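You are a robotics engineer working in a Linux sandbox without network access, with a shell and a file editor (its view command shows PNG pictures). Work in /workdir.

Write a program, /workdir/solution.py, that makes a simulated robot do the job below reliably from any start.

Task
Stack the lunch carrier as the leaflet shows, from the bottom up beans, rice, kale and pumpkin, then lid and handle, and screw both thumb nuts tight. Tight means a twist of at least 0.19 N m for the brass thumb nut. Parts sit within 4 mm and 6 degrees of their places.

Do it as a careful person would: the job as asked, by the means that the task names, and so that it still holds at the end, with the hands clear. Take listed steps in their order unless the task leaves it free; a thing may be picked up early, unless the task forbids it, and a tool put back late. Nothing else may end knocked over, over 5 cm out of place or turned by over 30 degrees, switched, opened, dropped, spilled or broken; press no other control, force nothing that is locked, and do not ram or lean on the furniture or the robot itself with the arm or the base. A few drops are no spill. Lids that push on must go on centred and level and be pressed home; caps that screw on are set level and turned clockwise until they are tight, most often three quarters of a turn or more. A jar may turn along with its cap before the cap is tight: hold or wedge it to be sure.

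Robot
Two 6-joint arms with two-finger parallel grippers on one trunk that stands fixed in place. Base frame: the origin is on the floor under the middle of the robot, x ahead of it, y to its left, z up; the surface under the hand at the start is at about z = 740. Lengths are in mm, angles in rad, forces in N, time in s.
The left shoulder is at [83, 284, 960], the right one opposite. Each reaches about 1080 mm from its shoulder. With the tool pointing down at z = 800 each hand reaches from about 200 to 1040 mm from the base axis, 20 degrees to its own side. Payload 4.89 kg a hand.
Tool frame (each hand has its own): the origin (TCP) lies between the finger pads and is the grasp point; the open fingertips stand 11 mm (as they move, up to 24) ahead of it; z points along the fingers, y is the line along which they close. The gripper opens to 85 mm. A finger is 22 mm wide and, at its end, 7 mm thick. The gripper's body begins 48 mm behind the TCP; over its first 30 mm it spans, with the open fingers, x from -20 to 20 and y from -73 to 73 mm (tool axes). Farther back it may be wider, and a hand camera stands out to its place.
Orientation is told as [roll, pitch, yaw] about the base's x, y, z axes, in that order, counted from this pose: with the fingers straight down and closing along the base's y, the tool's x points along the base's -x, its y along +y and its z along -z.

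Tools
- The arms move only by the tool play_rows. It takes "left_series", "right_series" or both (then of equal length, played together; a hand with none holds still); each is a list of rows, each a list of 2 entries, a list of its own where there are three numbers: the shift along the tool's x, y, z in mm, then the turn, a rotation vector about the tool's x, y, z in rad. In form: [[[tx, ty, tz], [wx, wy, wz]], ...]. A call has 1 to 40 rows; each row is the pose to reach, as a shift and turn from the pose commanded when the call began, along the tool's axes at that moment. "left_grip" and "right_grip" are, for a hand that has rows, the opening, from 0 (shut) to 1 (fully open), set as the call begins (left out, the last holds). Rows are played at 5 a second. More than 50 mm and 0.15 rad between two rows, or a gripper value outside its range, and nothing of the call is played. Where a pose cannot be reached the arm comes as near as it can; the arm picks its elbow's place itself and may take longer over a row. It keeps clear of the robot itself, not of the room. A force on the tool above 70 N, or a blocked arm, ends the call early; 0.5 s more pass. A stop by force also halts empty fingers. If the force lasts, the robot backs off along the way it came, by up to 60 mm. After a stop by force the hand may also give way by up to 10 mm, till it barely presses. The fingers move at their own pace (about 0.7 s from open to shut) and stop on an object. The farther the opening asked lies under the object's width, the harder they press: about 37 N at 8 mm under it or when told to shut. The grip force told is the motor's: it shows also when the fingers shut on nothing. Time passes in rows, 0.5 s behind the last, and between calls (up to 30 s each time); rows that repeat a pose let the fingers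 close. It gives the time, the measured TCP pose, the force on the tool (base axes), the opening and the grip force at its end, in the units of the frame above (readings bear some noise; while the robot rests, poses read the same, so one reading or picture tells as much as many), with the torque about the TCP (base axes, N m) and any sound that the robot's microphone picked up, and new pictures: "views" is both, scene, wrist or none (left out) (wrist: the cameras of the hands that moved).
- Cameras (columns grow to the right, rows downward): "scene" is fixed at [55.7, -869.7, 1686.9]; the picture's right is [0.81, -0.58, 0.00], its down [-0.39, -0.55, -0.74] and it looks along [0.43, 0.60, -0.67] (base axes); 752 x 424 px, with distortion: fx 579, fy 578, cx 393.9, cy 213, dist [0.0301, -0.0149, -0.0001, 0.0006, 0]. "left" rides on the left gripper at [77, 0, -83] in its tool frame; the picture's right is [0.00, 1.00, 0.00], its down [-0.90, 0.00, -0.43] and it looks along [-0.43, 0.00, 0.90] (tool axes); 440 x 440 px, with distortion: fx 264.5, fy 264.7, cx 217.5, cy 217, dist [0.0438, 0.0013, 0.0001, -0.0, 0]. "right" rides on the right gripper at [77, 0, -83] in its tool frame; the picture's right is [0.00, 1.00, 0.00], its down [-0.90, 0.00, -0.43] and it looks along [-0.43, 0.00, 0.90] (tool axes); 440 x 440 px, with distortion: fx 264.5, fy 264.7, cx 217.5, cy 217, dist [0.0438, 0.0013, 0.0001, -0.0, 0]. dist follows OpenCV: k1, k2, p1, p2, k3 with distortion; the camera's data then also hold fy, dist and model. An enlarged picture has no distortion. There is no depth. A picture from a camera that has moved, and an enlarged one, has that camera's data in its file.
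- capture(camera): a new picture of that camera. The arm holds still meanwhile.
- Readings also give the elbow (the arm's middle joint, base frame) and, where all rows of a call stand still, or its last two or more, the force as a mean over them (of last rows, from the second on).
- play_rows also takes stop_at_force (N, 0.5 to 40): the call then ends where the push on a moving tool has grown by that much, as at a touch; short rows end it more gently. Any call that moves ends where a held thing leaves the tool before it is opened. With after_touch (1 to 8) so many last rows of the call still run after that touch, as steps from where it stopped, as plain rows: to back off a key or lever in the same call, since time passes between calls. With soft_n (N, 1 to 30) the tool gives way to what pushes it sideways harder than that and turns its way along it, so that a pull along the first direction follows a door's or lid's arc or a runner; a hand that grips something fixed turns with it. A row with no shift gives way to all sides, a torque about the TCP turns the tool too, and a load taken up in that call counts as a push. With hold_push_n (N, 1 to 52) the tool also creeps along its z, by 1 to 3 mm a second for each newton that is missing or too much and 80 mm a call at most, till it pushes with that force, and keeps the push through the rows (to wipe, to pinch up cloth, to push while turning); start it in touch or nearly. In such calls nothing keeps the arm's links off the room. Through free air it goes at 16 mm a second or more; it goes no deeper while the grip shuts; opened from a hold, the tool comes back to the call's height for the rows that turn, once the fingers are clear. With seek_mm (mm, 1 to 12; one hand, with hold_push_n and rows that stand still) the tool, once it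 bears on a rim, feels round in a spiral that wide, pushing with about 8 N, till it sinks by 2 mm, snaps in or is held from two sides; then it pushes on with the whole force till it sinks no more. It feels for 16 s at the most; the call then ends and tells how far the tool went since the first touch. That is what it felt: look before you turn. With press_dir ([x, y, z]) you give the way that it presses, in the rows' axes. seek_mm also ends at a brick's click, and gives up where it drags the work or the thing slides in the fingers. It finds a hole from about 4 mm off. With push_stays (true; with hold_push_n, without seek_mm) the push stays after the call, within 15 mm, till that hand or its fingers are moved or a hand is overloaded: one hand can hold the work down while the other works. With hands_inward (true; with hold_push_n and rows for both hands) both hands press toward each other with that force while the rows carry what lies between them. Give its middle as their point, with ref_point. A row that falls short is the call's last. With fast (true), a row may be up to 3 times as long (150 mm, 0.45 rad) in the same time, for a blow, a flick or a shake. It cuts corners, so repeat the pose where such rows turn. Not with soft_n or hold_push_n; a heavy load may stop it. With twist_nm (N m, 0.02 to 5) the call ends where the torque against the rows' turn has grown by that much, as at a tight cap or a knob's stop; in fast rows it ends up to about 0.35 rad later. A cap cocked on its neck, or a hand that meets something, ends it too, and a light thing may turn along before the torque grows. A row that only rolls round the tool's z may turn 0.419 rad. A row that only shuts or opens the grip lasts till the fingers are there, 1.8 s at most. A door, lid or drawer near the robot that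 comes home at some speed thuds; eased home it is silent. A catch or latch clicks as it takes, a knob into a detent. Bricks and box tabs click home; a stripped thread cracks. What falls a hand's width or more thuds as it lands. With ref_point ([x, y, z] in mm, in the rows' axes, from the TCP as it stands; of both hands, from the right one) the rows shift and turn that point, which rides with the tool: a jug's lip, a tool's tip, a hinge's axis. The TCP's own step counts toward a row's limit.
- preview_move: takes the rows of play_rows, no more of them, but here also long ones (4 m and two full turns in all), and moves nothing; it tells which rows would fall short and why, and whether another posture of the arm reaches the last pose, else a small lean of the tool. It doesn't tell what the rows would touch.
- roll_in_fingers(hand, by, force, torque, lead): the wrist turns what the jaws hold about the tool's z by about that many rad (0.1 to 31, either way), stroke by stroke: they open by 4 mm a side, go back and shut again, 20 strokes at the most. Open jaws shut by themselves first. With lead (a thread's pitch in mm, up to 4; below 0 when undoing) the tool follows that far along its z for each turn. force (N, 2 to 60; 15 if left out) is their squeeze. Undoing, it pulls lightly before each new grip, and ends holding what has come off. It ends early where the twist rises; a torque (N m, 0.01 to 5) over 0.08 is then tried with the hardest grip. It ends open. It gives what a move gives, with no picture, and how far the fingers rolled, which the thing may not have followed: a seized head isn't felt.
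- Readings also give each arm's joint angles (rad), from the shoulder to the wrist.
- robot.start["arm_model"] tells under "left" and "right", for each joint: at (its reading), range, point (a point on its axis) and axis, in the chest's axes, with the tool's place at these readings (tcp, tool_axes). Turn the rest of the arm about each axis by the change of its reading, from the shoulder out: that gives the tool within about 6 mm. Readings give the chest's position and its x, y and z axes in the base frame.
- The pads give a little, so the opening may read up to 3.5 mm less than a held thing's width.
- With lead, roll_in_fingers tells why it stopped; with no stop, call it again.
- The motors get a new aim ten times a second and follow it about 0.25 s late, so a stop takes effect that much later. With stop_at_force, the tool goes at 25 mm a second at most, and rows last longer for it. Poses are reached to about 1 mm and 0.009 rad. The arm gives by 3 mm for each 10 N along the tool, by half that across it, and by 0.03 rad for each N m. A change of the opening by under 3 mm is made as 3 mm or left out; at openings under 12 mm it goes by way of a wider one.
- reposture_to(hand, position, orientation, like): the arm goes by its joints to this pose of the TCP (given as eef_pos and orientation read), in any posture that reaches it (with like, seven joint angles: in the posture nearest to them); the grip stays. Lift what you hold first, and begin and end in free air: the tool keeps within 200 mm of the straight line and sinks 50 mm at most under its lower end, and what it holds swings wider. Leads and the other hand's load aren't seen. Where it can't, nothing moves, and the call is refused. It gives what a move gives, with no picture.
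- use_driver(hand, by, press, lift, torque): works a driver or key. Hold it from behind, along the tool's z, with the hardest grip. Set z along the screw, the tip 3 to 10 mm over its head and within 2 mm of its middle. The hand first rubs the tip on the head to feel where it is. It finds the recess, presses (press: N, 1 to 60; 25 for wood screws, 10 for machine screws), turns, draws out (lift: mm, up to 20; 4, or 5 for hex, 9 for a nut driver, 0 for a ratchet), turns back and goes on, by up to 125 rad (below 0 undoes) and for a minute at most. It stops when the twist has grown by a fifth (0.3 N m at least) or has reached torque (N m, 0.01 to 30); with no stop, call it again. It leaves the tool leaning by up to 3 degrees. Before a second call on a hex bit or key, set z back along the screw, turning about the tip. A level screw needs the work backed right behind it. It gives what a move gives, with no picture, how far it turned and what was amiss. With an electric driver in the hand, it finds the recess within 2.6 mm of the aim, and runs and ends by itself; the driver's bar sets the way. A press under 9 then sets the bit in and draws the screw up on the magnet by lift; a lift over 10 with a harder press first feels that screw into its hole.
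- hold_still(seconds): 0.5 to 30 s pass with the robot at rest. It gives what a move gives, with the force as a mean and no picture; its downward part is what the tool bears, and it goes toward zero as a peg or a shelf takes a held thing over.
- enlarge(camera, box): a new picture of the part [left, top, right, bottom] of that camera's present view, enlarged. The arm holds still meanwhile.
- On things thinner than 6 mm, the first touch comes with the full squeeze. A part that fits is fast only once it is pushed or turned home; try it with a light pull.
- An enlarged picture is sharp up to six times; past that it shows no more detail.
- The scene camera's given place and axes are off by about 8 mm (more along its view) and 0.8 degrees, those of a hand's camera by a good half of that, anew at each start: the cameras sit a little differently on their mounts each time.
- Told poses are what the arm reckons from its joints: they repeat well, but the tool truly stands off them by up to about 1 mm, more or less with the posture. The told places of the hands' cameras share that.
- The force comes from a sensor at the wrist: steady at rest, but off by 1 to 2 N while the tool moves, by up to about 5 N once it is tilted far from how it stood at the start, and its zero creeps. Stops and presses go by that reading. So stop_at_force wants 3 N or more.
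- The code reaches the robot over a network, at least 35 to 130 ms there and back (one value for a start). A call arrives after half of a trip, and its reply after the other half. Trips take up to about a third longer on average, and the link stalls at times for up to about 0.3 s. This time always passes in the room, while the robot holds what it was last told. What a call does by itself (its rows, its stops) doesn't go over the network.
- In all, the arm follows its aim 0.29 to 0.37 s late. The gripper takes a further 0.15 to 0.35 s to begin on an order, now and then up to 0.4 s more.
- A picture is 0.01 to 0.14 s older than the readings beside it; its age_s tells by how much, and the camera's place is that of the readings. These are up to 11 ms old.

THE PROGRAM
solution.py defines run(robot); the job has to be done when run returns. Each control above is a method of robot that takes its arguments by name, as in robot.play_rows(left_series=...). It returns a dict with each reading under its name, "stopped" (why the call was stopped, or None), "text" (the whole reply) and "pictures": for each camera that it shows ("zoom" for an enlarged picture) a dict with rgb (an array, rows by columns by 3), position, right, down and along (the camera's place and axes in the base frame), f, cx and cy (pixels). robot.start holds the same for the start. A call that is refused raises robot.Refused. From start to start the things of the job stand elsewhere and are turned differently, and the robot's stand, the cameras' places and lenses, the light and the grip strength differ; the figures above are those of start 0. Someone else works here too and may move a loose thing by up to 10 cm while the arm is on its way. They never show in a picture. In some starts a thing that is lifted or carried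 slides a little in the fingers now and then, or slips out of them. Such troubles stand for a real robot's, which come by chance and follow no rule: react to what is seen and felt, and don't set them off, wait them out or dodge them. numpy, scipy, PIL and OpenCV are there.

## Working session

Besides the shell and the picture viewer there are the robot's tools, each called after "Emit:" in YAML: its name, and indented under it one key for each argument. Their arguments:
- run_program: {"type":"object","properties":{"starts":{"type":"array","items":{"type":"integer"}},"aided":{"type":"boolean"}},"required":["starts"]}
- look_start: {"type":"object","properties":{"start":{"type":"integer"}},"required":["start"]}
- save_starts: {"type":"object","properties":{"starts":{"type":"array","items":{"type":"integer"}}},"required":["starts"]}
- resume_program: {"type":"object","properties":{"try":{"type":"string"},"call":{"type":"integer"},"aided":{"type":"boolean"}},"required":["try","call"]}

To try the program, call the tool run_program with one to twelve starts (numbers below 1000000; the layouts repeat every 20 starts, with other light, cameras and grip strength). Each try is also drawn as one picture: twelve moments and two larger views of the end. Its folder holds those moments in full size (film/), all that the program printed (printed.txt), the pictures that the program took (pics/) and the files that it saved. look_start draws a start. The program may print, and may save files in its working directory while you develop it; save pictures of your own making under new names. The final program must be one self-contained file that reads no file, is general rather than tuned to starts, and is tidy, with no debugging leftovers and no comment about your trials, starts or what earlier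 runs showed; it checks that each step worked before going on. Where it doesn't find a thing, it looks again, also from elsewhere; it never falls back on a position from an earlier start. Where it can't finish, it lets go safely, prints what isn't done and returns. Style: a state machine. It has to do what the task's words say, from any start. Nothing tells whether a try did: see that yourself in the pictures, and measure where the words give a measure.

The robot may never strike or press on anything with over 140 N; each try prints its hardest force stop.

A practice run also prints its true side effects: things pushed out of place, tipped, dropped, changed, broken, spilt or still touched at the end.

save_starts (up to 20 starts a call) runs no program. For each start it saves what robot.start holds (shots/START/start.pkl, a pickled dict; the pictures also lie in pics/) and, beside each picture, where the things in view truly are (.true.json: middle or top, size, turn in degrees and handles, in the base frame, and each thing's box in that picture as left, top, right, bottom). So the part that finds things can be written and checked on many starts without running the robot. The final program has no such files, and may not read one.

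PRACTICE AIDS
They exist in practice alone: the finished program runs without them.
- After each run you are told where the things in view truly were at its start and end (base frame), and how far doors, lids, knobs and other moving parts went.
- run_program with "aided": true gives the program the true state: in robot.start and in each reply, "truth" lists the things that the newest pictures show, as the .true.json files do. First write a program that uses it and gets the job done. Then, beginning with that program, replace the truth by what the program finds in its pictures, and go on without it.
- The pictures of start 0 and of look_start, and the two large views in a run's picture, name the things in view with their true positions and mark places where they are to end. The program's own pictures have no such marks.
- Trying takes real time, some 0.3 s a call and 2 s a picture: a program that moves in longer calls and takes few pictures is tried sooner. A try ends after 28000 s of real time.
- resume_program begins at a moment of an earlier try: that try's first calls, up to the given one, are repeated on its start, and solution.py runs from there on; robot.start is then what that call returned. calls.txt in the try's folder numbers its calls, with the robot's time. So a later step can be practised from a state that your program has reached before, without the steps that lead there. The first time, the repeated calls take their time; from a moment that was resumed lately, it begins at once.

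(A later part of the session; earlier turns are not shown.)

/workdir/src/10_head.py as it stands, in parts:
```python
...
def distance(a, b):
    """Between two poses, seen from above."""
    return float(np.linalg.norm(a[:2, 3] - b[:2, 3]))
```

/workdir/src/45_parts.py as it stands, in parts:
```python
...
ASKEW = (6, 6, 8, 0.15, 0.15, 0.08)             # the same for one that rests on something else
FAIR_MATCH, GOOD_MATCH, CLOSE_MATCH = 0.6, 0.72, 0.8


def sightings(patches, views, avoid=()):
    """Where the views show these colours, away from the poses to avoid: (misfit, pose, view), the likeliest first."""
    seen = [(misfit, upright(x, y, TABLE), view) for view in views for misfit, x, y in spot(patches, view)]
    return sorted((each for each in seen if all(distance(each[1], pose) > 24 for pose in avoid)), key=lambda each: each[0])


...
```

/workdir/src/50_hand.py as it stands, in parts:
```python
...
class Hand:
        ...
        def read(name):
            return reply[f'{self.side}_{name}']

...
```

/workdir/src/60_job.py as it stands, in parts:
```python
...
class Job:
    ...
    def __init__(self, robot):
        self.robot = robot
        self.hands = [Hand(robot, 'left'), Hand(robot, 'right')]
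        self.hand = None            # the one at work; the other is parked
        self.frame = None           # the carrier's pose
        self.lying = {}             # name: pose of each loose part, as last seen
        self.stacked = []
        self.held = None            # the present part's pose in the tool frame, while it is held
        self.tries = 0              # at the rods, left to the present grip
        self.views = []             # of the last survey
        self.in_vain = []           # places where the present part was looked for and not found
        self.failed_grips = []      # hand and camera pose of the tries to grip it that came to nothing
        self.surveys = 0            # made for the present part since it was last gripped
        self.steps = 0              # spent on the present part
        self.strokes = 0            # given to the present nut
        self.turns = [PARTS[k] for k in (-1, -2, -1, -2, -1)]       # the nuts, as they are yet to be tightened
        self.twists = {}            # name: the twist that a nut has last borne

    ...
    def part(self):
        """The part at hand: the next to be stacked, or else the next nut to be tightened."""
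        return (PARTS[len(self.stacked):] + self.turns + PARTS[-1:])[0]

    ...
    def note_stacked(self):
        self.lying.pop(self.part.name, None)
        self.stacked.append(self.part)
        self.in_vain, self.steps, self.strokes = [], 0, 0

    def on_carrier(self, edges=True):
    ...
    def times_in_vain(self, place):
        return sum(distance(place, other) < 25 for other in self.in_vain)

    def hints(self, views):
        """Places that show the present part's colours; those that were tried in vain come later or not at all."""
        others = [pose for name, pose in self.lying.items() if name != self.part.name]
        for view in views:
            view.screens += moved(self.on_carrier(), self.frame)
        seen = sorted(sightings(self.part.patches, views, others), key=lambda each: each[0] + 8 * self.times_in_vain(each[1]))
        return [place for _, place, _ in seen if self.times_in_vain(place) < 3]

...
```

```bash
cd /workdir && sed -n 290,570p src/60_job.py
```

```text
            print(f'The {"frame" if self.frame is None else self.part.name} is nowhere to be had.')
            return self.give_up
        self.views = []
        for hand in sorted(self.hands, key=lambda each: each is not self.hand):
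            self.work_with(hand).rise()
            for x, y, yaw in SURVEYS[self.surveys % len(SURVEYS)]:
                hand.travel(hand.at_height(pointing_down(x, hand.outward * y, 0, hand.outward * yaw), 1180), 85)
                self.views.append((hand, hand.look()))
        self.surveys += 1
        if self.frame is None:
            self.frame = find(FRAME, FRAME_PATCHES, math.pi / 2, [view for _, view in self.views])
            return self.survey if self.frame is None else self.calibrate
        return self.list_parts

    def calibrate(self):
        """Find how each hand's camera sits on its mount, by looking at the empty frame from all round."""
        for hand in sorted(self.hands, key=lambda each: each is not self.hand):
            self.work_with(hand)
            views, pose = [], self.frame
            for yaw, x, y, z in CALIBRATION:
                goal = pointing_down(*self.frame[:2, 3], z, hand.heading(self.frame) + yaw) @ rigid((-x, -y, 0))
                hand.travel(hand.at_height(goal, z))
                views.append(hand.look(extent(FRAME, pose, 10)))
                if len(views) == 1:
                    pose = locate(FRAME, pose, views[0], STANDING, 25, 0.15).pose
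                found = fit(FRAME, pose, views, (8, 8, 0.02, 0.001, 0.001, 0.03), FAR, (4, 4, 4, 0.007, 0.007, 0.007))
                pose, hand.mount = found.pose, found.mount
                for view in views:
                    view.mount = hand.mount
            if min(fit(FRAME, pose, [view], STANDING, (1.5, 1)).match for view in views) < FAIR_MATCH:
                hand.mount, self.frame = CAMERA_MOUNT, None
                raise Setback('the looks at the frame do not agree')
            self.frame = upright(*pose[:2, 3], TABLE, yaw_of(pose))
        return self.list_parts

    def list_parts(self):
        """Note where the survey shows the loose parts, or at least the present one's colours."""
        for hand, view in self.views:
            view.mount = hand.mount
        views, self.lying = [view for _, view in self.views], {}
        for part in PARTS[len(self.stacked):]:
            pose = find(part.kind.shape, part.patches, part.kind.swing, views, [self.frame, *self.lying.values()])
            if pose is not None and self.times_in_vain(pose) < 3:
                self.lying[part.name] = pose
        for place in self.hints(views)[:1]:
            self.lying.setdefault(self.part.name, place)
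        return self.approach

    def approach(self):
        """Go over the part and see where and how it lies now."""
        part = self.part
        if part.name not in self.lying:
            return self.survey
        before = self.lying[part.name] = self.place_of_part()
        hand = self.work_with(self.best_grip(part.kind.grips)[0])
        hand.rise()
        yaw = hand.heading(before) + (0, 1.2, -1.2)[self.times_in_vain(before) % 3]
        hand.travel(hand.within_reach(pointing_down(*before[:2, 3], CARRY_HEIGHT, yaw)), part.kind.opening)
        for place in self.hints([hand.look()])[:4]:
            view = hand.look(extent([drum(105 if part.kind.swing else 35, 0, part.patches[0].height)], place))
            view.screens += self.obstacles()
            found = make_out(part, place, view)
            if found.match > GOOD_MATCH:
                self.lying[part.name] = found.pose
                return self.pick
            if distance(place, before) > 25:
                self.in_vain.append(place)
        self.in_vain.append(before)
        return self.survey

    def pick(self):
        """Look once more from close by, then grip the part and lift it just over the other loose things."""
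        name, kind = self.part.name, self.part.kind
        hand, grip, room = self.best_grip(kind.grips if lean_of(self.lying[name]) < 0.55 else [])
        usual = room >= 0
        if not usual:
            hand, grip, room = self.best_grip(makeshift_grips(kind, self.lying[name]))
        if room < 0:
            print(f'{name}: no hand can get at it')
            self.in_vain.append(self.place_of_part())
            return self.survey
        self.failed_grips.append((hand, self.lying[name] @ grip @ hand.mount))
        self.work_with(hand).rise()
        hand.travel(hand.at_height(hand.backed_off(self.lying[name] @ grip, 55), CARRY_HEIGHT), kind.opening)
        for _ in range(3):
            before = self.lying[name]
            hand.settle(hand.backed_off(before @ grip, 55), 1.0)
            view = hand.look(extent(kind.shape, before, 8))
            view.screens += self.obstacles()
            swing = 0.1 if kind.swing or 0.55 < lean_of(before) < 2.5 else 0.0
            found = or_askew(kind, refit(kind, before, view, 6, swing), view, 6, swing)
            if found.match < FAIR_MATCH:
                self.in_vain.append(self.place_of_part())
                raise Setback('it is not where it was seen')
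            self.lying[name] = found.pose
            if distance(found.pose, before) < 3:
                break
        goal = self.lying[name] @ grip
        hand.settle(hand.backed_off(goal, 42), 0.5)
        if hand.go(goal, 5, stop_at_force=5):
            raise Setback('the fingers met something on their way down')
        hand.set_jaws(0)
        if abs(hand.gap - kind.width) > 2.5:
            raise Setback(f'the fingers shut at {hand.gap:.1f} mm')
        self.held, self.tries = inverse(grip), 3 if usual else 0
        self.surveys, self.in_vain, self.failed_grips = 0, [], []
        hand.load = moved(kind.shape, self.held)
        tallest = max(extent(part.kind.shape, np.eye(4))[:, 2].max() for part in PARTS[len(self.stacked) + 1:] + PARTS[-1:])
        hand.travel(hand.backed_off(hand.pose, max(55, tallest + 22)))
        if not usual:
            return self.put_down
        self.measure_grip()
        return self.align

    def align(self):
        """Bring the part's holes right over the rods."""
        hand, part = self.hand, self.part
        self.tries -= 1
        yaw = yaw_of(self.tool_over_seat(0))
        if part.kind is NUTS:
            self.sight_axis(yaw, nut_on=False)
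        else:
            self.sight_rods(yaw)
        goal = self.tool_over_seat(12)
        if hand.pose[2, 3] > goal[2, 3] + 20:
            hand.travel(shifted(goal, dz=hand.pose[2, 3] - goal[2, 3]))
        hand.travel(goal)
        self.measure_grip()
        hand.settle(self.tool_over_seat(4))
        return self.set_nut if part.kind is NUTS else self.thread

    def thread(self):
        """Lower the part down the rods until it rests on its seat."""
        hand, before = self.hand, self.held
        stopped = hand.lower(10, 2, 3)
        self.measure_grip()
        ends = [(EAR, 0, 0), (-EAR, 0, 0)]
        given = apply(before, ends) - apply(self.held, ends)
        if stopped or max(np.abs(given[:, :2]).max(), given[:, 2].max()) > 2.5:
            raise Setback('its holes missed the rods')
        stopped = self.height_over_seat() > 8 and hand.lower(self.height_over_seat() - 6, 5, 6)
        if not stopped:
            stopped = hand.lower(self.height_over_seat() + 4, 1.5, 5)
        if self.height_over_seat() > 4.5:
            raise Setback(f'the hand stopped {self.height_over_seat():.0f} mm short of its seat ({stopped})')
        self.let_go(self.part.kind.opening)
        hand.rise()
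        return self.inspect

    def inspect(self):
        """See whether the part sits where it belongs."""
        part = self.part
        seated = moved(part.kind.shape, part.seat)
        view, pose = self.look_at_carrier(extent(seated, np.eye(4)), yaw_of(self.hand.pose), seated)
        self.frame = upright(*pose[:2, 3], TABLE, yaw_of(pose))
        seat = self.frame @ part.seat
        view = self.hand.look(extent(part.kind.shape, seat, 8))
        view.screens += moved(FRAME + self.on_carrier(), self.frame)
        found = locate(part.kind.shape, seat, view, (2, 2, 3, 0.02, 0.02, 0.03), 4, min(part.kind.swing, 0.05))
        if found.match < FAIR_MATCH or np.linalg.norm((found.pose - seat)[:3, 3]) > (6 if part.kind is NUTS else 4):
            print(f'{part.name}: it is not on its seat')
            return self.approach
        if part.kind is NUTS:
            return self.regain_nut
        self.note_stacked()
        return self.approach

    def regain_nut(self):
        """Take up the work on a nut that sits on its rod."""
        self.straddle_nut()
        self.hand.regrip(yaw_of(self.nut_pose(STROKE)), ROUND_NUT)
        self.hand.set_jaws(0)
        self.hand.play([rigid(turn=(0, 0, 2 * STROKE * k / 9)) for k in range(1, 10)], hold_push_n=6)
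        self.let_go(ROUND_NUT)
        return self.run_down

    def set_nut(self):
        """Set the nut on its rod, and turn it under a light push until it drops onto the thread."""
        hand = self.hand
        hand.lower(14, 1.5, 4)
        for way in (1, -1, 1):
            if not self.holding:
                break
            hand.play([rigid(turn=(0, 0, way * 2 * STROKE * k / 9)) for k in range(1, 10)], hold_push_n=6)
            if self.height_over_seat() < 1.8:
                self.let_go(ROUND_NUT)
                self.strokes = 0
                return self.run_down
        raise Setback('it does not go onto its rod')

    def run_down(self):
        """Turn the nut most of the way down, so that the handle stays level until both nuts are on."""
        hand = self.hand
        hand.settle(shifted(hand.pose, dz=self.nut_pose()[2, 3] - hand.pose[2, 3]))
        while self.strokes < FREE_STROKES:
            self.stroke()
            self.strokes += 1
            if self.strokes == 10 and not hand.lower(-6, 0.7, 3):
                self.held = inverse(self.nut_pose()) @ self.frame @ self.part.seat
                raise Setback('it comes off with a light pull')
        hand.set_jaws(ROUND_NUT)
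        hand.rise()
        self.note_stacked()
        return self.tighten if len(self.stacked) == len(PARTS) else self.approach

    def tighten(self):
        """Tighten the next nut in turn; the very first turn only makes it snug."""
        self.straddle_nut()
        first_turn, twist = not self.twists, 0.0
        for _ in range(0 if self.part.name in self.twists else 20):
            twist = self.stroke()
            if twist >= SNUG:
                break
        twists = [twist]
        while not first_turn and len(twists) < 9 and max(twists) < AIM and sum(each >= TIGHT for each in twists) < 2:
            twists.append(self.stroke(steps=20))
        self.hand.set_jaws(ROUND_NUT)
        self.twists[self.part.name] = max(twists)
        self.turns.pop(0)
        self.steps = 0
        return self.tighten if self.turns else self.finish

    def put_down(self):
        """Set the part on the table, as nearly upright as can be, to take it afresh."""
        hand, goal = self.hand, self.free_place()
        hand.skim(goal, [HULL.moved(self.frame)])
        if distance(hand.pose, goal) > 20:
            hand.rise()
            hand.travel(hand.at_height(pointing_down(*goal[:3, 3], yaw_of(goal)), CARRY_HEIGHT))
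        hand.travel(shifted(goal, dz=75))
        hand.lower(66, 5, 5) or hand.lower(16, 1.5, 3)
        self.lying[self.part.name] = goal @ self.held
        self.let_go(self.part.kind.opening)
        hand.rise()
        return self.approach

    def recover(self):
        """After a setback: go on with what is still in the fingers, or else get clear and look."""
        hand = self.hand
        if self.holding:
            hand.rise()
            return self.align if self.tries > 0 else self.put_down
        if self.held is not None:
            self.lying[self.part.name] = hand.pose @ self.held
        at_carrier = self.frame is not None and distance(hand.pose, self.frame) < 200
        self.let_go(max(hand.gap, ROUND_NUT if self.part.kind is NUTS else self.part.kind.opening))
        hand.rise()
        if len(self.stacked) == len(PARTS):
            return self.tighten
        return self.inspect if at_carrier else self.approach

    def give_up(self):
        """Leave nothing in the fingers."""
        if self.holding:
            self.put_down()
        self.let_go(max(self.hand.gap, ROUND_NUT))
        return self.finish

    def finish(self):
        """Tell what is left undone, if anything, and take the hands clear."""
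        for part in PARTS:
            if part not in self.stacked:
                print(f'Not done: the {part.name} is not in its place.')
            elif part.kind is NUTS and self.twists.get(part.name, 0.0) < TIGHT:
                print(f'Not done: the {part.name} is not known to be tight.')
            elif part.kind is NUTS:
                print(f'The {part.name} bears {self.twists[part.name]:.2f} N m.')
        self.park(self.hand)


def run(robot):
    Job(robot).run()
```

```bash
cd /workdir && cat dev/wrap.py dev/h1.py dev/t4.py dev/s.sh; ls runs/036_start44; cat runs/036_start44/printed.txt | tail -30
```

```text
# ======== development wrapper ========
import pickle, time, traceback
_L = dict(log=[], reply=None, truth=None, state='', clock=0)
_print = print; _out = open('dev.txt', 'w')
def print(*a):
    _print(*a, file=_out, flush=True)
    if not str(a[0]).startswith((' ', 'HARNESS')) and 'forced' not in str(a[0]) and _L.setdefault('said', []).count(a[0]) < 3 and not _L['said'].append(a[0]): _print(' '.join(map(str, a)).replace('; the commanded pose is now the measured one', '')[:150] if 'Traceback' not in str(a[0]) else a[0])
def _say(p): return '(%.1f %.1f %.1f yaw %.1f tilt %.1f %.1f)' % (*p[:3, 3], math.degrees(yaw_of(p)), math.degrees(p[2, 0]), math.degrees(p[2, 1]))
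def _true(name, near=None):
    ts = [t for t in _L['truth'] or [] if name in t['name']]
    if not ts: return None
    ps = [upright(*t['centre'][:2], t['foot_top_z'][0], math.radians(t['yaw'])) for t in ts]
    return min(ps, key=lambda p: 0 if near is None else np.linalg.norm((p - near)[:3, 3]))
def _err(pose, name):
    t = _true(name, pose)
    if t is None: return ''
    d = (pose - t)[:3, 3]
    return 'err[%.1f %.1f %.1f %.1f]' % (*d, 0 if 'nut' in name else math.degrees(wrapped(yaw_of(pose) - yaw_of(t), 0, math.pi)))
def _key(part): return [w for w in ('bean', 'rice', 'kale', 'pumpkin', 'lid', 'handle', 'nut') if w in part.name][0]
def _hook(cls, name, after):
    f = getattr(cls, name)
    def g(self, *a, **k):
        r = f(self, *a, **k); after(self, r, *a, **k); return r
    g.__name__ = name; setattr(cls, name, g)
_fit = fit
def fit(*a, **k):
    r = _fit(*a, **k); _L.setdefault('m', []).append(r.match); return r
def _m():
    m = _L.get('m', []); _L['m'] = []
    return 'm ' + ' '.join('%.2f' % x for x in (m if len(m) < 6 else [m[0], max(m), m[-1]]))
def _snap(job, name):
    d = {k: v for k, v in job.__dict__.items() if k not in ('robot', 'views', 'hands', 'hand', 'stacked', 'turns', 'failed_grips')}; d['turns'] = len(job.turns)
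    hs = [{k: v for k, v in h.__dict__.items() if k not in ('robot', 'load', 'lens')} for h in job.hands]
    _L.setdefault('snaps', {}).setdefault(_L.get('n', 0), (name, pickle.dumps((d, hs, len(job.stacked), job.hand and job.hand.side))))
    _L['lens'] = [{k: v for k, v in h.lens.items() if k in ('rgb', 'f', 'cx', 'cy')} for h in job.hands]
def _restore(robot, run, n):
    snaps, lens = pickle.load(open(f'/workdir/runs/{run}/snaps.pkl', 'rb'))
    name, blob = snaps[n]; d, hs, count, side = pickle.loads(blob)
    job = Job.__new__(Job); job.__dict__.update(tries=3, failed_grips=[], in_vain=[], surveys=0, steps=0); job.__dict__.update(d); job.robot = robot; job.views = []; job.hands = []; job.stacked = PARTS[:count]; job.turns = [PARTS[k] for k in (-1, -2, -1, -2, -1)][5 - d['turns']:]
    reply = robot.hold_still(seconds=0.5)
    for h, l in zip(hs, lens):
        hand = Hand.__new__(Hand); hand.__dict__.update(h); hand.robot = robot; hand.lens = l; hand.load = []; hand.note(reply); job.hands.append(hand)
    job.hand = next((h for h in job.hands if h.side == side), None)
    if job.held is not None: job.hand.load = moved(job.part.kind.shape, job.held)
    _L['job'] = job
    return job, name
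def _state(name):
    f = getattr(Job, name)
    def g(self):
        _L['state'] = name; _L['job'] = self; _L['m'] = []
        print(' %5.0f #%d %s %s %s' % (_L['clock'], _L.get('n', 0), name, self.part.name, self.hand.side if self.hand else ''))
        _snap(self, name)
        r = f(self)
        if name == 'calibrate':
            for h in self.hands:
                d = inverse(CAMERA_MOUNT) @ h.mount; print('    mount', np.round(d[:3, 3], 1), np.round(turn_of(d) * 1000, 1))
            print('    frame', _say(self.frame), _err(self.frame, 'frame'), _m())
        if name in ('run_down', 'tighten'): print('    strokes', ' '.join(_L.pop('st', [])), 'grip', _L.get('gf'))
        if name == 'inspect': print('    ', _m())
        if name == 'pick': print('    close', _rs(False))
        return r
    g.__name__ = name; setattr(Job, name, g)
for _n in [n for n in 'start survey calibrate list_parts approach pick align thread set_nut run_down inspect tighten recover put_down regain_nut finish give_up'.split() if hasattr(Job, n)]: _state(_n)
_hook(Job, 'measure_grip', lambda s, r: print('    held', _say(inverse(s.held) ), 'gap %.1f' % s.hand.gap, _err(s.hand.pose @ s.held, _key(s.part)), _m()))
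for _n in ('sight_rods', 'sight_axis', 'find_carrier'): _hook(Job, _n, lambda s, r, *a, **k: print('    carrier', _say(s.frame), _err(s.frame, 'frame'), _m()))
def _stroked(s, r, steps=1):
    h = s.hand; _L.setdefault('st', []).append('%s%.2f/%.0f' % ('S' * (steps > 1), r, np.linalg.norm(h.force[:2])) if r > 0.065 or np.linalg.norm(h.force[:2]) > 3 else '.'); _L['gf'] = _L['reply'].get(h.side + '_grip_force')
_hook(Job, 'stroke', _stroked)
def _played(s, r, rows, *a, **k):
    if _L['state'] == 'tighten' and 0.01 < turn_of(rows[-1])[2] < 0.13 and a == (0,): _L.setdefault('st', []).append('%.0f' % (100 * s.twist))
_hook(Hand, 'play', _played)
_hook(Job, 'best_grip', lambda s, r, g: _L['state'] == 'pick' and print('    grip', r[0].side, r[1] is not None and _say(s.lying[s.part.name] @ r[1]), 'room %.0f' % r[2]))
_hook(Hand, 'skim', lambda s, r, goal, solids: print('    skim to', _say(s.pose), 'left %.0f' % distance(s.pose, goal)))
def _tr(part, pose):
    ts = [t for t in _L['truth'] or [] if _key(part) in t['name']]
    t = min(ts, key=lambda t: np.linalg.norm(np.array(t['centre']) - pose[:3, 3]), default=None)
    return t and 'true %s tilt %s yaw %s z %s' % (t['centre'], t['tilt'], t['yaw'], t['foot_top_z'])
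_make_out, _refit = make_out, refit
def refit(kind, guess, *a):
    r = _refit(kind, guess, *a); _L.setdefault('r', []).append((round(math.degrees(lean_of(r.pose))), r.match, r.evidence)); return r
def _rs(best=True):
    r = _L.pop('r', [])
    if best: r = [max((x for x in r if x[0] == t), key=lambda x: x[2]) for t in dict.fromkeys(x[0] for x in r)]
    return ' '.join('%d:%.2f/%.0f' % x for x in r)
def make_out(part, place, view):
    _L['r'] = []; r = _make_out(part, place, view)
    print('    made out', _rs(), 'at', np.round(apply(r.pose, (0, 0, part.kind.core))), _tr(part, r.pose)); return r
_hook(Hand, 'lower', lambda s, r, *a: print('    lower', np.round(a, 1), 'z %.1f' % s.pose[2, 3], 'F', s.force, (r or '')[:60]))
def _looked(s, v, *a):
    j = _L.get('job'); p = _L['reply']['pictures']['zoom']
    _L['log'].append(dict(state=_L['state'], part=j.part.name, side=s.side, pic=p, truth=_L['truth'], tool=v.carrier, mount=v.mount, gap=s.gap, held=j.held,
                          frame=j.frame, stacked=len(j.stacked), lying=dict(j.lying), n=_L.get('n')))
_hook(Hand, 'look', _looked)
class _Robot:
    def __init__(self, r): self.r = r; self.start = r.start; self.Refused = r.Refused
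    def __getattr__(self, n):
        f = getattr(self.r, n)
        def g(**k):
            r = f(**k); _L['reply'] = r; _L['clock'] = r.get('clock', _L['clock']); _L['n'] = _L.get('n', 0) + 1
            if n == 'enlarge': _L['truth'] = r.get('truth')
            if r.get('stopped') and 'stop_at_force' not in k and 'twist_nm' not in k: print('    STOP', r['stopped'][:150])
            for line in r.get('text', '').split('\n'):
                if any(w in line for w in ('thud', 'crack', 'short')) and n != 'enlarge': print('    TEXT', line[:160], *([r.get(_L['job'].hand.side + k) for k in ('_eef_pos', '_orientation', '_joint angles')] if 'short' in line else []))
            return r
        return g
_run = run
def run(robot):
    try: _run(_Robot(robot))
    except Exception: print(traceback.format_exc())
    pickle.dump(_L['log'], open('log.pkl', 'wb')); pickle.dump((_L.get('snaps'), _L.get('lens')), open('snaps.pkl', 'wb'))
    print('end clock', _L['clock'], 'calls', _L.get('n'), 'pictures', len(_L['log']))


import random
_H = dict(n=0, aim=None)
_lean_of = lean_of
def lean_of(pose): return _lean_of(pose) if _H['aim'] is None or sys._getframe(1).f_code.co_name not in ('<lambda>', 'best_grip') else abs(_lean_of(pose) - _H['aim'])
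import sys
def _dropper(plans):
    """plans: dict(lean, h [, aim, near, at]) for each forced drop"""
    real_put = Job.put_down
    def put_down(self):
        r = real_put(self); _H['aim'] = None; return r
    Job.put_down = put_down
    def align(self):
        hand = self.hand
        if _H['n'] >= len(plans):
            print('HARNESS done')
            return self.give_up
        p = plans[_H['n']]; _H['n'] += 1; _H['aim'] = None
        lean, height = p.get('lean', 0), p['h']
        for _ in range(20000):
            x, y = random.uniform(430, 620), random.uniform(-450, 450)
            yaw = hand.heading(upright(x, y, 0)) + random.uniform(-1.4, 1.4)
            room = 60
            if 'near' in p:
                a = random.uniform(0, 6.3); x, y = self.frame[:2, 3] + p['near'] * np.array([math.cos(a), math.sin(a)]); room = 4
                yaw = hand.heading(upright(x, y, 0)) + random.uniform(-2, 2)
            tool = leaned(pointing_down(x, y, 0, yaw), lean)
            if 'near' in p: tool = shifted(tool, *((x, y) - (tool @ self.held)[:2, 3]))
            tool = shifted(tool, dz=TABLE + height - extent(gripper_shape(hand.gap) + hand.load, tool)[:, 2].min())
            if hand.spare_reach(tool) > 60 and all(hand.clearance(shifted(tool, dz=d), self.part.kind.opening, self.obstacles()) > room for d in (0, 40, 80, 130)) and hand.bulk(tool, 85)[0][:, 0].max() < 790 and distance(tool, upright(*hand.base)) > 380: break
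        else: raise ValueError('no place')
        hand.rise(); hand.travel(hand.at_height(tool, 1050)); hand.travel(tool)
        hand.set_jaws(self.part.kind.opening); hand.play([np.eye(4)] * 4)
        print('HARNESS drop', _H['n'], p, _say(hand.pose))
        self.steps = 0; _H['aim'] = p.get('aim')
        raise Setback('forced drop')
    Job.align = align
def _resume(robot, run, n):
    job, name = _restore(robot, run, n)
    Job.start = getattr(Job, name)
    job.run()
def _run(robot):
    _dropper([dict(lean=1.15, h=10), dict(lean=1.1, h=40), dict(lean=-0.45, h=5), dict(lean=1.0, h=10, near=130), dict(lean=0.0, h=200), dict(lean=0.5, h=100)])
    _resume(robot, '028_start44', 212)
#!/bin/bash
grep -v "forced drop\|recover\|lower .66\|held\|False\|#[0-9]* approach\| pick \|skim" /workdir/runs/$1_*/dev.txt | sed 's/stopped in row.*//; s/ yaw [-0-9.]* z \[.*//' | cut -c1-170 | head -${2:-70}
calls.txt
dev.txt
film
film.png
log.pkl
pics
printed.txt
snaps.pkl
solution.py
handle: it is not on its seat
handle: no hand can get at it
handle: it is not where it was seen
handle: no hand can get at it
handle: the fingers met something on their way down
handle: it is not where it was seen
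The handle is nowhere to be had.
Not done: the handle is not in its place.
Not done: the first nut is not in its place.
Not done: the second nut is not in its place.
end clock 1208.6 calls 337 pictures 110
```

```bash
cd /workdir && grep -n "HARNESS drop 6" runs/036_start44/dev.txt; awk '/HARNESS drop 6/{f=1} f' runs/036_start44/dev.txt | cut -c1-200 | head -120
```

```text
97:HARNESS drop 6 {'lean': 0.5, 'h': 100} (469.7 147.0 901.2 yaw -65.8 tilt 27.5 0.1)
HARNESS drop 6 {'lean': 0.5, 'h': 100} (469.7 147.0 901.2 yaw -65.8 tilt 27.5 0.1)
handle: forced drop
   724 #189 recover handle left
   728 #191 approach handle left
    made out 0:0.33/-129 90:0.82/203 at [514. 122. 752.] true [503.0, 143.0, 751.0] tilt 91 yaw 31.0 z [739.0, 763.0]
   731 #194 pick handle left
    grip left False room -inf
    grip left (515.6 119.2 761.6 yaw 121.4 tilt -24.9 0.0) room -5
handle: no hand can get at it
    close 
   731 #194 survey handle left
   751 #203 list_parts handle right
   751 #203 approach handle right
    made out 0:0.31/-124 90:0.56/34 92:0.54/25 at [1040. -232.  752.] true [503.0, 143.0, 751.0] tilt 91 yaw 31.0 z [739.0, 763.0]
    made out 0:0.36/-54 90:0.51/4 92:0.57/22 at [ 875. -211.  752.] true [503.0, 143.0, 751.0] tilt 91 yaw 31.0 z [739.0, 763.0]
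    made out 0:0.35/-86 90:0.49/-5 82:0.67/56 at [1104. -266.  752.] true [503.0, 143.0, 751.0] tilt 91 yaw 31.0 z [739.0, 763.0]
    made out 0:0.25/-149 90:0.24/-171 3:0.31/-117 at [604. 185. 798.] true [503.0, 143.0, 751.0] tilt 91 yaw 31.0 z [739.0, 763.0]
   760 #210 survey handle left
   814 #223 list_parts handle right
   814 #223 approach handle right
    made out 0:0.27/-130 90:0.34/-96 79:0.34/-77 at [705. 550. 752.] true [503.0, 143.0, 751.0] tilt 91 yaw 31.0 z [739.0, 763.0]
    made out 0:0.21/-197 90:0.18/-175 95:0.26/-153 at [639. 195. 752.] true [503.0, 143.0, 751.0] tilt 91 yaw 31.0 z [739.0, 763.0]
    made out 0:0.26/-113 90:0.48/-2 88:0.54/5 at [389. 556. 752.] true [503.0, 143.0, 751.0] tilt 91 yaw 31.0 z [739.0, 763.0]
    made out 0:0.61/50 90:0.46/-17 10:0.65/63 at [801. 647. 798.] true [503.0, 143.0, 751.0] tilt 91 yaw 31.0 z [739.0, 763.0]
   824 #230 survey handle left
   879 #243 list_parts handle right
   879 #243 approach handle right
    made out 0:0.57/6 90:0.92/11 at [840. -78. 752.] true [503.0, 143.0, 751.0] tilt 91 yaw 31.0 z [739.0, 763.0]
   891 #247 pick handle left
    grip left False room -inf
    grip left (840.8 -75.7 761.6 yaw -104.5 tilt -24.9 0.0) room 133
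handle: it is not where it was seen
   902 #250 recover handle left
   908 #253 approach handle left
    made out 0:0.48/-9 90:0.55/28 98:0.70/111 at [ 864. -196.  752.] true [503.0, 143.0, 751.0] tilt 91 yaw 31.0 z [739.0, 763.0]
    made out 0:0.21/-194 90:0.94/192 at [516. 122. 752.] true [503.0, 143.0, 751.0] tilt 91 yaw 31.0 z [739.0, 763.0]
   917 #258 pick handle right
    grip right False room -inf
    grip right (517.1 119.8 761.6 yaw 121.8 tilt -24.9 -0.0) room -4
handle: no hand can get at it
    close 
   917 #258 survey handle right
   948 #267 list_parts handle left
   948 #267 approach handle left
    made out 0:0.50/0 90:0.54/26 114:0.63/101 at [946. -92. 752.] true [503.0, 143.0, 751.0] tilt 91 yaw 31.0 z [739.0, 763.0]
    made out 0:0.39/-71 90:0.60/69 94:0.65/107 at [ 952. -248.  752.] true [503.0, 143.0, 751.0] tilt 91 yaw 31.0 z [739.0, 763.0]
    made out 0:0.30/-108 90:0.87/95 at [516. 121. 752.] true [503.0, 143.0, 751.0] tilt 91 yaw 31.0 z [739.0, 763.0]
   959 #273 pick handle right
    grip right False room -inf
    grip left (514.9 123.8 761.6 yaw 121.5 tilt 24.9 0.0) room 0
handle: the fingers met something on their way down
  1001 #279 recover handle left
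  1005 #281 approach handle left
    made out 0:0.18/-228 90:0.43/-15 104:0.48/-4 at [887. -80. 752.] true [503.0, 143.0, 751.0] tilt 91 yaw 31.0 z [739.0, 763.0]
    made out 0:0.16/-112 90:0.53/3 95:0.62/14 at [ 856. -449.  752.] true [503.0, 143.0, 751.0] tilt 91 yaw 31.0 z [739.0, 763.0]
    made out 0:0.14/-219 90:0.10/-251 9:0.16/-251 at [528.  31. 798.] true [503.0, 143.0, 751.0] tilt 91 yaw 31.0 z [739.0, 763.0]
  1013 #287 survey handle left
  1059 #300 list_parts handle right
  1059 #300 approach handle right
    made out 0:0.41/-70 90:0.48/-14 85:0.44/-43 at [ 903. -425.  752.] true [503.0, 143.0, 751.0] tilt 91 yaw 31.0 z [739.0, 763.0]
    made out 0:0.48/-19 90:0.51/4 82:0.63/96 at [ 957. -370.  752.] true [503.0, 143.0, 751.0] tilt 91 yaw 31.0 z [739.0, 763.0]
    made out 0:0.38/-91 90:0.49/-5 112:0.69/148 at [ 887. -172.  752.] true [503.0, 143.0, 751.0] tilt 91 yaw 31.0 z [739.0, 763.0]
    made out 0:0.43/-37 90:0.58/15 116:0.57/29 at [ 973. -511.  752.] true [503.0, 143.0, 751.0] tilt 91 yaw 31.0 z [739.0, 763.0]
  1068 #306 survey handle right
  1131 #319 list_parts handle left
  1131 #319 approach handle left
    made out 0:0.42/-22 90:0.84/22 at [ 912. -437.  752.] true [503.0, 143.0, 751.0] tilt 91 yaw 31.0 z [739.0, 763.0]
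  1140 #322 pick handle left
    grip left False room -inf
    grip right (909.7 -436.7 761.6 yaw -2.8 tilt -24.9 0.0) room 192
handle: it is not where it was seen
  1157 #327 recover handle right
  1162 #329 approach handle right
    made out 0:0.57/45 90:0.66/118 100:0.71/149 at [ 875. -359.  752.] true [503.0, 143.0, 751.0] tilt 91 yaw 31.0 z [739.0, 763.0]
    made out 0:0.50/1 90:0.65/52 at [ 888. -177.  752.] true [503.0, 143.0, 751.0] tilt 91 yaw 31.0 z [739.0, 763.0]
    made out 0:0.59/54 90:0.62/81 99:0.74/148 at [ 877. -397.  752.] true [503.0, 143.0, 751.0] tilt 91 yaw 31.0 z [739.0, 763.0]
    made out 0:0.44/-34 90:0.58/48 86:0.66/116 at [ 963. -437.  752.] true [503.0, 143.0, 751.0] tilt 91 yaw 31.0 z [739.0, 763.0]
  1165 #335 survey handle right
The handle is nowhere to be had.
  1165 #335 give_up handle right
  1205 #336 finish handle right
Not done: the handle is not in its place.
Not done: the first nut is not in its place.
Not done: the second nut is not in its place.
end clock 1208.6 calls 337 pictures 110
```

View /workdir/runs/036_start44/film.png

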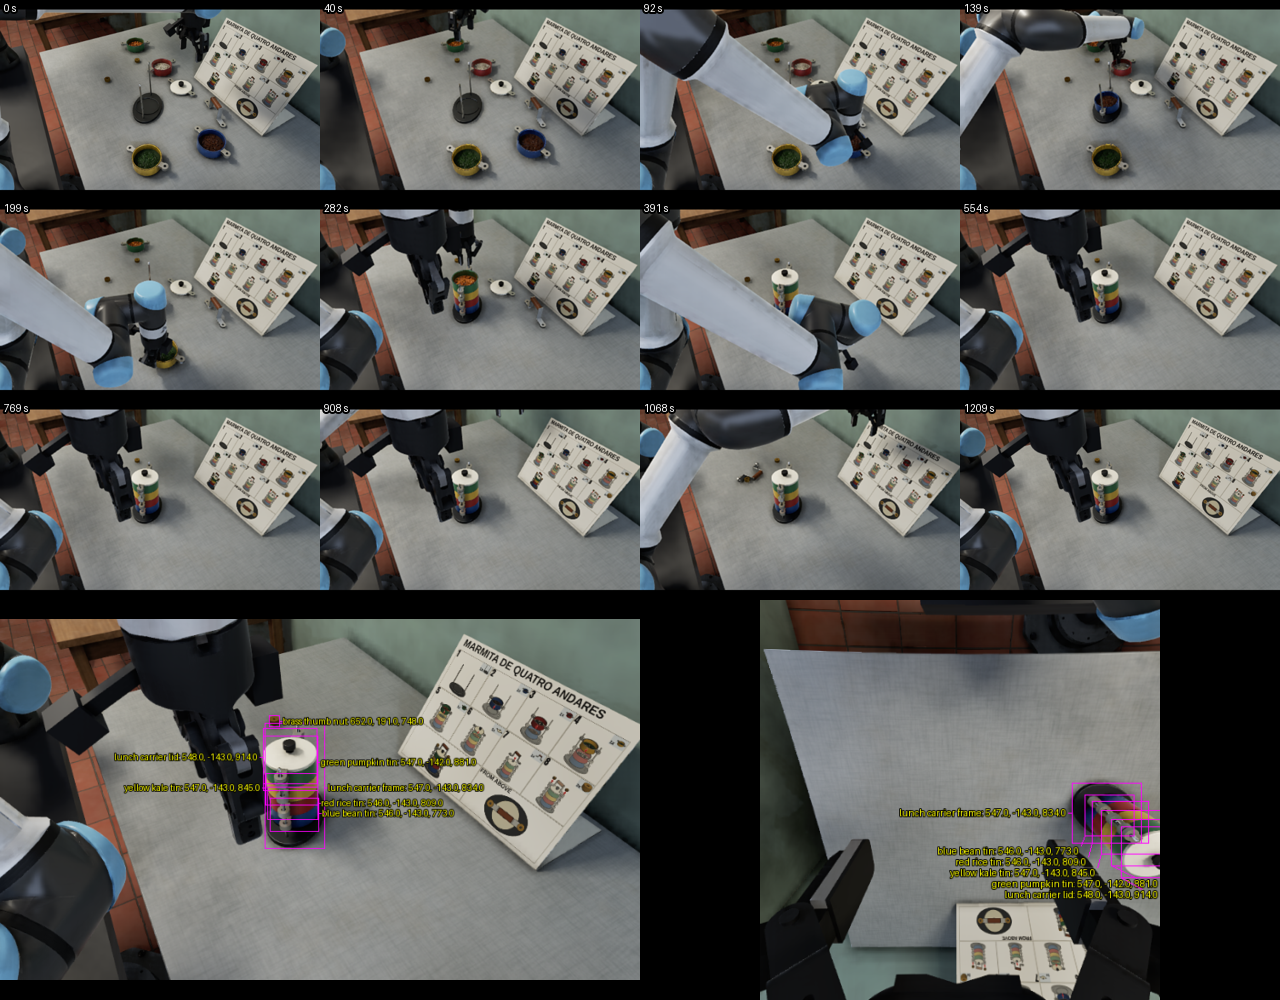

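```bash
cd /workdir && python3 - <<'E'
import re
p='src/60_job.py'; s=open(p).read()
def rep(a,b):
    global s
    assert s.count(a)==1,(a,s.count(a)); s=s.replace(a,b)
rep("""        self.in_vain = []           # places""","""        self.last_seen = None       # the present part's pose, when last made out or lost from the fingers
        self.in_vain = []           # places""")
rep("        self.in_vain, self.steps, self.strokes = [], 0, 0\n","        self.last_seen, self.in_vain, self.steps, self.strokes = None, [], 0, 0\n")
rep('''        """Places that show the present part's colours; those that were tried in vain come later or not at all."""
''','''        """Places that show the present part's colours; far ones and those that were tried in vain come later."""
        def doubt(sighting):
            misfit, place, _ = sighting
            far = 0 if self.last_seen is None else max(0, distance(place, self.last_seen) - 120)
            return misfit + 8 * self.times_in_vain(place) + far / 25

''')
rep("""        seen = sorted(sightings(self.part.patches, views, others), key=lambda each: each[0] + 8 * self.times_in_vain(each[1]))
""","""        seen = sorted(sightings(self.part.patches, views, others), key=doubt)
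""")
rep("""            if found.match > GOOD_MATCH:
                self.lying[part.name] = found.pose
""","""            if found.match > GOOD_MATCH and found.evidence > ENOUGH_EVIDENCE:
                self.lying[part.name] = self.last_seen = found.pose
""")
rep("""            self.lying[self.part.name] = hand.pose @ self.held
        at_carrier""","""            self.lying[self.part.name] = self.last_seen = hand.pose @ self.held
        at_carrier""")
rep("""        self.lying[self.part.name] = goal @ self.held
""","""        self.lying[self.part.name] = self.last_seen = goal @ self.held
""")
open(p,'w').write(s)
p='src/45_parts.py'; s=open(p).read()
rep("FAIR_MATCH, GOOD_MATCH, CLOSE_MATCH = 0.6, 0.72, 0.8\n","FAIR_MATCH, GOOD_MATCH, CLOSE_MATCH = 0.6, 0.72, 0.8\nENOUGH_EVIDENCE = 50\n")
open(p,'w').write(s)
p='dev/wrap.py'; s=open(p).read()
rep("tries=3, failed_grips","last_seen=None, tries=3, failed_grips")
open(p,'w').write(s)
E
dev/build.sh dev/wrap.py
```

```text
1423 solution.py
```

Emit:
run_program:
  starts: [54,55,56,57,58,59]
  aided: true

```text
start 54: the program ran to its end; ended at 1011 s after 561 calls; force stops 0; side effects: none; picture: runs/037_start54/film.png
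truly, at the start (base frame, mm): lunch carrier frame middle [640.0, -79.0, 834.0], turned 170.0 degrees; blue bean tin middle [805.0, -296.0, 761.0], turned -87.0 degrees; red rice tin middle [717.0, 177.0, 761.0], turned -179.0 degrees; yellow kale tin middle [527.0, -343.0, 761.0], turned -62.0 degrees; green pumpkin tin middle [958.0, 216.0, 761.0], turned 2.0 degrees; lunch carrier lid middle [827.0, -30.0, 758.0], turned -83.0 degrees; lunch carrier handle middle [720.0, -541.0, 774.0], turned 101.0 degrees; brass thumb nut middle [770.0, 364.0, 748.0], turned 34.0 degrees; brass thumb nut middle [734.0, 311.0, 748.0], turned -103.0 degrees
truly, at the end (base frame, mm): lunch carrier frame middle [640.0, -78.0, 834.0], turned 167.0 degrees; blue bean tin middle [641.0, -77.0, 773.0], turned -13.0 degrees; red rice tin middle [640.0, -77.0, 809.0], turned 168.0 degrees; yellow kale tin middle [641.0, -77.0, 845.0], turned -13.0 degrees; green pumpkin tin middle [640.0, -77.0, 880.0], turned -13.0 degrees; lunch carrier lid middle [640.0, -77.0, 913.0], turned -13.0 degrees; lunch carrier handle middle [639.0, -77.0, 944.0], turned 167.0 degrees; brass thumb nut middle [572.0, -62.0, 926.0], turned -31.0 degrees; brass thumb nut middle [707.0, -93.0, 926.0], turned 143.0 degrees
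The first nut bears 0.37 N m.
The second nut bears 0.27 N m.
end clock 1011.1 calls 561 pictures 106

start 55: the program ran to its end; ended at 1056 s after 594 calls; force stops 0; side effects: none; picture: runs/037_start55/film.png
truly, at the start (base frame, mm): lunch carrier frame middle [513.0, 13.0, 834.0], turned -25.0 degrees; blue bean tin middle [787.0, -251.0, 761.0], turned -90.0 degrees; red rice tin middle [843.0, 331.0, 761.0], turned 153.0 degrees; yellow kale tin middle [596.0, -203.0, 761.0], turned -88.0 degrees; green pumpkin tin middle [770.0, 124.0, 761.0], turned -99.0 degrees; lunch carrier lid middle [789.0, -65.0, 758.0], turned -83.0 degrees; lunch carrier handle middle [708.0, -429.0, 774.0], turned -164.0 degrees; brass thumb nut middle [610.0, 273.0, 748.0], turned 10.0 degrees; brass thumb nut middle [598.0, 400.0, 748.0], turned -97.0 degrees; lunch carrier leaflet middle [968.0, -16.0, 873.0], turned -91.0 degrees
truly, at the end (base frame, mm): lunch carrier frame middle [511.0, 14.0, 834.0], turned -25.0 degrees; blue bean tin middle [512.0, 14.0, 773.0], turned 155.0 degrees; red rice tin middle [511.0, 13.0, 809.0], turned 155.0 degrees; yellow kale tin middle [511.0, 14.0, 845.0], turned 155.0 degrees; green pumpkin tin middle [511.0, 13.0, 880.0], turned 155.0 degrees; lunch carrier lid middle [512.0, 12.0, 913.0], turned -25.0 degrees; lunch carrier handle middle [510.0, 13.0, 944.0], turned -25.0 degrees; brass thumb nut middle [448.0, 42.0, 926.0], turned -84.0 degrees; brass thumb nut middle [574.0, -15.0, 926.0], turned 159.0 degrees
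The first nut bears 0.29 N m.
The second nut bears 0.26 N m.
end clock 1056.2 calls 594 pictures 106

start 56: the program ran to its end; ended at 1204 s after 653 calls; force stops 0; side effects: none; picture: runs/037_start56/film.png
truly, at the start (base frame, mm): lunch carrier frame middle [680.0, -103.0, 834.0], turned -22.0 degrees; blue bean tin middle [891.0, -292.0, 761.0], turned 10.0 degrees; red rice tin middle [651.0, 114.0, 761.0], turned -57.0 degrees; yellow kale tin middle [565.0, -303.0, 761.0], turned -151.0 degrees; green pumpkin tin middle [853.0, 61.0, 761.0], turned -177.0 degrees; lunch carrier lid middle [917.0, -121.0, 758.0], turned -88.0 degrees; lunch carrier handle middle [814.0, -510.0, 774.0], turned -37.0 degrees; brass thumb nut middle [909.0, 156.0, 748.0], turned -8.0 degrees; brass thumb nut middle [828.0, 162.0, 748.0], turned 34.0 degrees
truly, at the end (base frame, mm): lunch carrier frame middle [675.0, -149.0, 834.0], turned 10.0 degrees; blue bean tin middle [674.0, -148.0, 773.0], turned 10.0 degrees; red rice tin middle [674.0, -148.0, 809.0], turned 10.0 degrees; yellow kale tin middle [675.0, -149.0, 845.0], turned -171.0 degrees; green pumpkin tin middle [675.0, -149.0, 880.0], turned -170.0 degrees; lunch carrier lid middle [675.0, -149.0, 913.0], turned 10.0 degrees; lunch carrier handle middle [674.0, -149.0, 944.0], turned 10.0 degrees; brass thumb nut middle [607.0, -160.0, 926.0], turned -91.0 degrees; brass thumb nut middle [743.0, -137.0, 926.0], turned -44.0 degrees
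first nut: the left hand did not arrive (out of reach)
first nut: the left hand did not arrive (out of reach)
first nut: the left hand did not arrive (out of reach)
second nut: it does not go onto its rod
second nut: the left hand did not arrive (out of reach)
second nut: the left hand did not arrive (out of reach)
The first nut bears 0.41 N m.
The second nut bears 0.27 N m.
end clock 1204.2 calls 653 pictures 121

start 57: the program ran to its end; ended at 1072 s after 605 calls; force stops 0; side effects: none; picture: runs/037_start57/film.png
truly, at the start (base frame, mm): lunch carrier frame middle [642.0, -14.0, 834.0], turned 9.0 degrees; blue bean tin middle [859.0, -223.0, 761.0], turned -167.0 degrees; red rice tin middle [511.0, 207.0, 761.0], turned 94.0 degrees; yellow kale tin middle [552.0, -210.0, 761.0], turned 118.0 degrees; green pumpkin tin middle [805.0, 291.0, 761.0], turned 92.0 degrees; lunch carrier lid middle [862.0, 44.0, 758.0], turned 91.0 degrees; lunch carrier handle middle [730.0, -442.0, 774.0], turned 23.0 degrees; brass thumb nut middle [759.0, 141.0, 748.0], turned -122.0 degrees; brass thumb nut middle [610.0, 206.0, 748.0], turned 7.0 degrees
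truly, at the end (base frame, mm): lunch carrier frame middle [640.0, -19.0, 834.0], turned 11.0 degrees; blue bean tin middle [641.0, -19.0, 773.0], turned -169.0 degrees; red rice tin middle [641.0, -19.0, 809.0], turned -169.0 degrees; yellow kale tin middle [640.0, -20.0, 844.0], turned -168.0 degrees; green pumpkin tin middle [641.0, -19.0, 880.0], turned -169.0 degrees; lunch carrier lid middle [640.0, -20.0, 913.0], turned 11.0 degrees; lunch carrier handle middle [639.0, -20.0, 944.0], turned -169.0 degrees; brass thumb nut middle [707.0, -6.0, 926.0], turned 174.0 degrees; brass thumb nut middle [572.0, -33.0, 926.0], turned -63.0 degrees
rice tin: the fingers shut at 0.0 mm
The first nut bears 0.34 N m.
The second nut bears 0.26 N m.
end clock 1072.2 calls 605 pictures 109

start 58: the program ran to its end; ended at 1062 s after 599 calls; force stops 0; side effects: none; picture: runs/037_start58/film.png
truly, at the start (base frame, mm): lunch carrier frame middle [470.0, 109.0, 834.0], turned -29.0 degrees; blue bean tin middle [726.0, -90.0, 761.0], turned -107.0 degrees; red rice tin middle [648.0, 295.0, 761.0], turned -89.0 degrees; yellow kale tin middle [477.0, -130.0, 761.0], turned 115.0 degrees; green pumpkin tin middle [747.0, 522.0, 761.0], turned -22.0 degrees; lunch carrier lid middle [740.0, 100.0, 758.0], turned -87.0 degrees; lunch carrier handle middle [684.0, -233.0, 774.0], turned 12.0 degrees; brass thumb nut middle [815.0, 293.0, 748.0], turned -25.0 degrees; brass thumb nut middle [452.0, 249.0, 748.0], turned -72.0 degrees
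truly, at the end (base frame, mm): lunch carrier frame middle [469.0, 111.0, 834.0], turned -29.0 degrees; blue bean tin middle [469.0, 110.0, 773.0], turned 150.0 degrees; red rice tin middle [470.0, 111.0, 809.0], turned 151.0 degrees; yellow kale tin middle [470.0, 110.0, 845.0], turned 151.0 degrees; green pumpkin tin middle [470.0, 111.0, 880.0], turned -29.0 degrees; lunch carrier lid middle [469.0, 110.0, 913.0], turned -29.0 degrees; lunch carrier handle middle [469.0, 111.0, 944.0], turned 151.0 degrees; brass thumb nut middle [530.0, 77.0, 926.0], turned -120.0 degrees; brass thumb nut middle [409.0, 144.0, 926.0], turned -180.0 degrees
pumpkin tin: the fingers shut at 0.0 mm
The first nut bears 0.26 N m.
The second nut bears 0.27 N m.
end clock 1062.3 calls 599 pictures 109

start 59: the program ran to its end; ended at 1153 s after 671 calls; force stops 0; side effects: none; picture: runs/037_start59/film.png
truly, at the start (base frame, mm): lunch carrier frame middle [613.0, 123.0, 834.0], turned -5.0 degrees; blue bean tin middle [749.0, -166.0, 761.0], turned 178.0 degrees; red rice tin middle [672.0, 454.0, 761.0], turned 179.0 degrees; yellow kale tin middle [900.0, -332.0, 761.0], turned 107.0 degrees; green pumpkin tin middle [853.0, 263.0, 761.0], turned -74.0 degrees; lunch carrier lid middle [813.0, 61.0, 758.0], turned -7.0 degrees; lunch carrier handle middle [653.0, -378.0, 774.0], turned 60.0 degrees; brass thumb nut middle [675.0, 238.0, 748.0], turned 60.0 degrees; brass thumb nut middle [804.0, 402.0, 748.0], turned -22.0 degrees
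truly, at the end (base frame, mm): lunch carrier frame middle [612.0, 124.0, 834.0], turned -7.0 degrees; blue bean tin middle [612.0, 123.0, 773.0], turned 174.0 degrees; red rice tin middle [612.0, 123.0, 809.0], turned 173.0 degrees; yellow kale tin middle [613.0, 124.0, 845.0], turned 173.0 degrees; green pumpkin tin middle [612.0, 124.0, 880.0], turned -7.0 degrees; lunch carrier lid middle [612.0, 125.0, 913.0], turned -7.0 degrees; lunch carrier handle middle [611.0, 124.0, 944.0], turned 173.0 degrees; brass thumb nut middle [544.0, 132.0, 926.0], turned 130.0 degrees; brass thumb nut middle [681.0, 116.0, 926.0], turned -79.0 degrees
lid: it is not where it was seen
handle: the right hand did not arrive (stopped in row 15 (right hand): the held thing left the tool)
handle: it is not on its seat
second nut: the left hand did not arrive (stopped in row 10 (left hand): the held thing left the tool)
second nut: it is not on its seat
The first nut bears 0.39 N m.
The second nut bears 0.28 N m.
end clock 1153.4 calls 671 pictures 127
```

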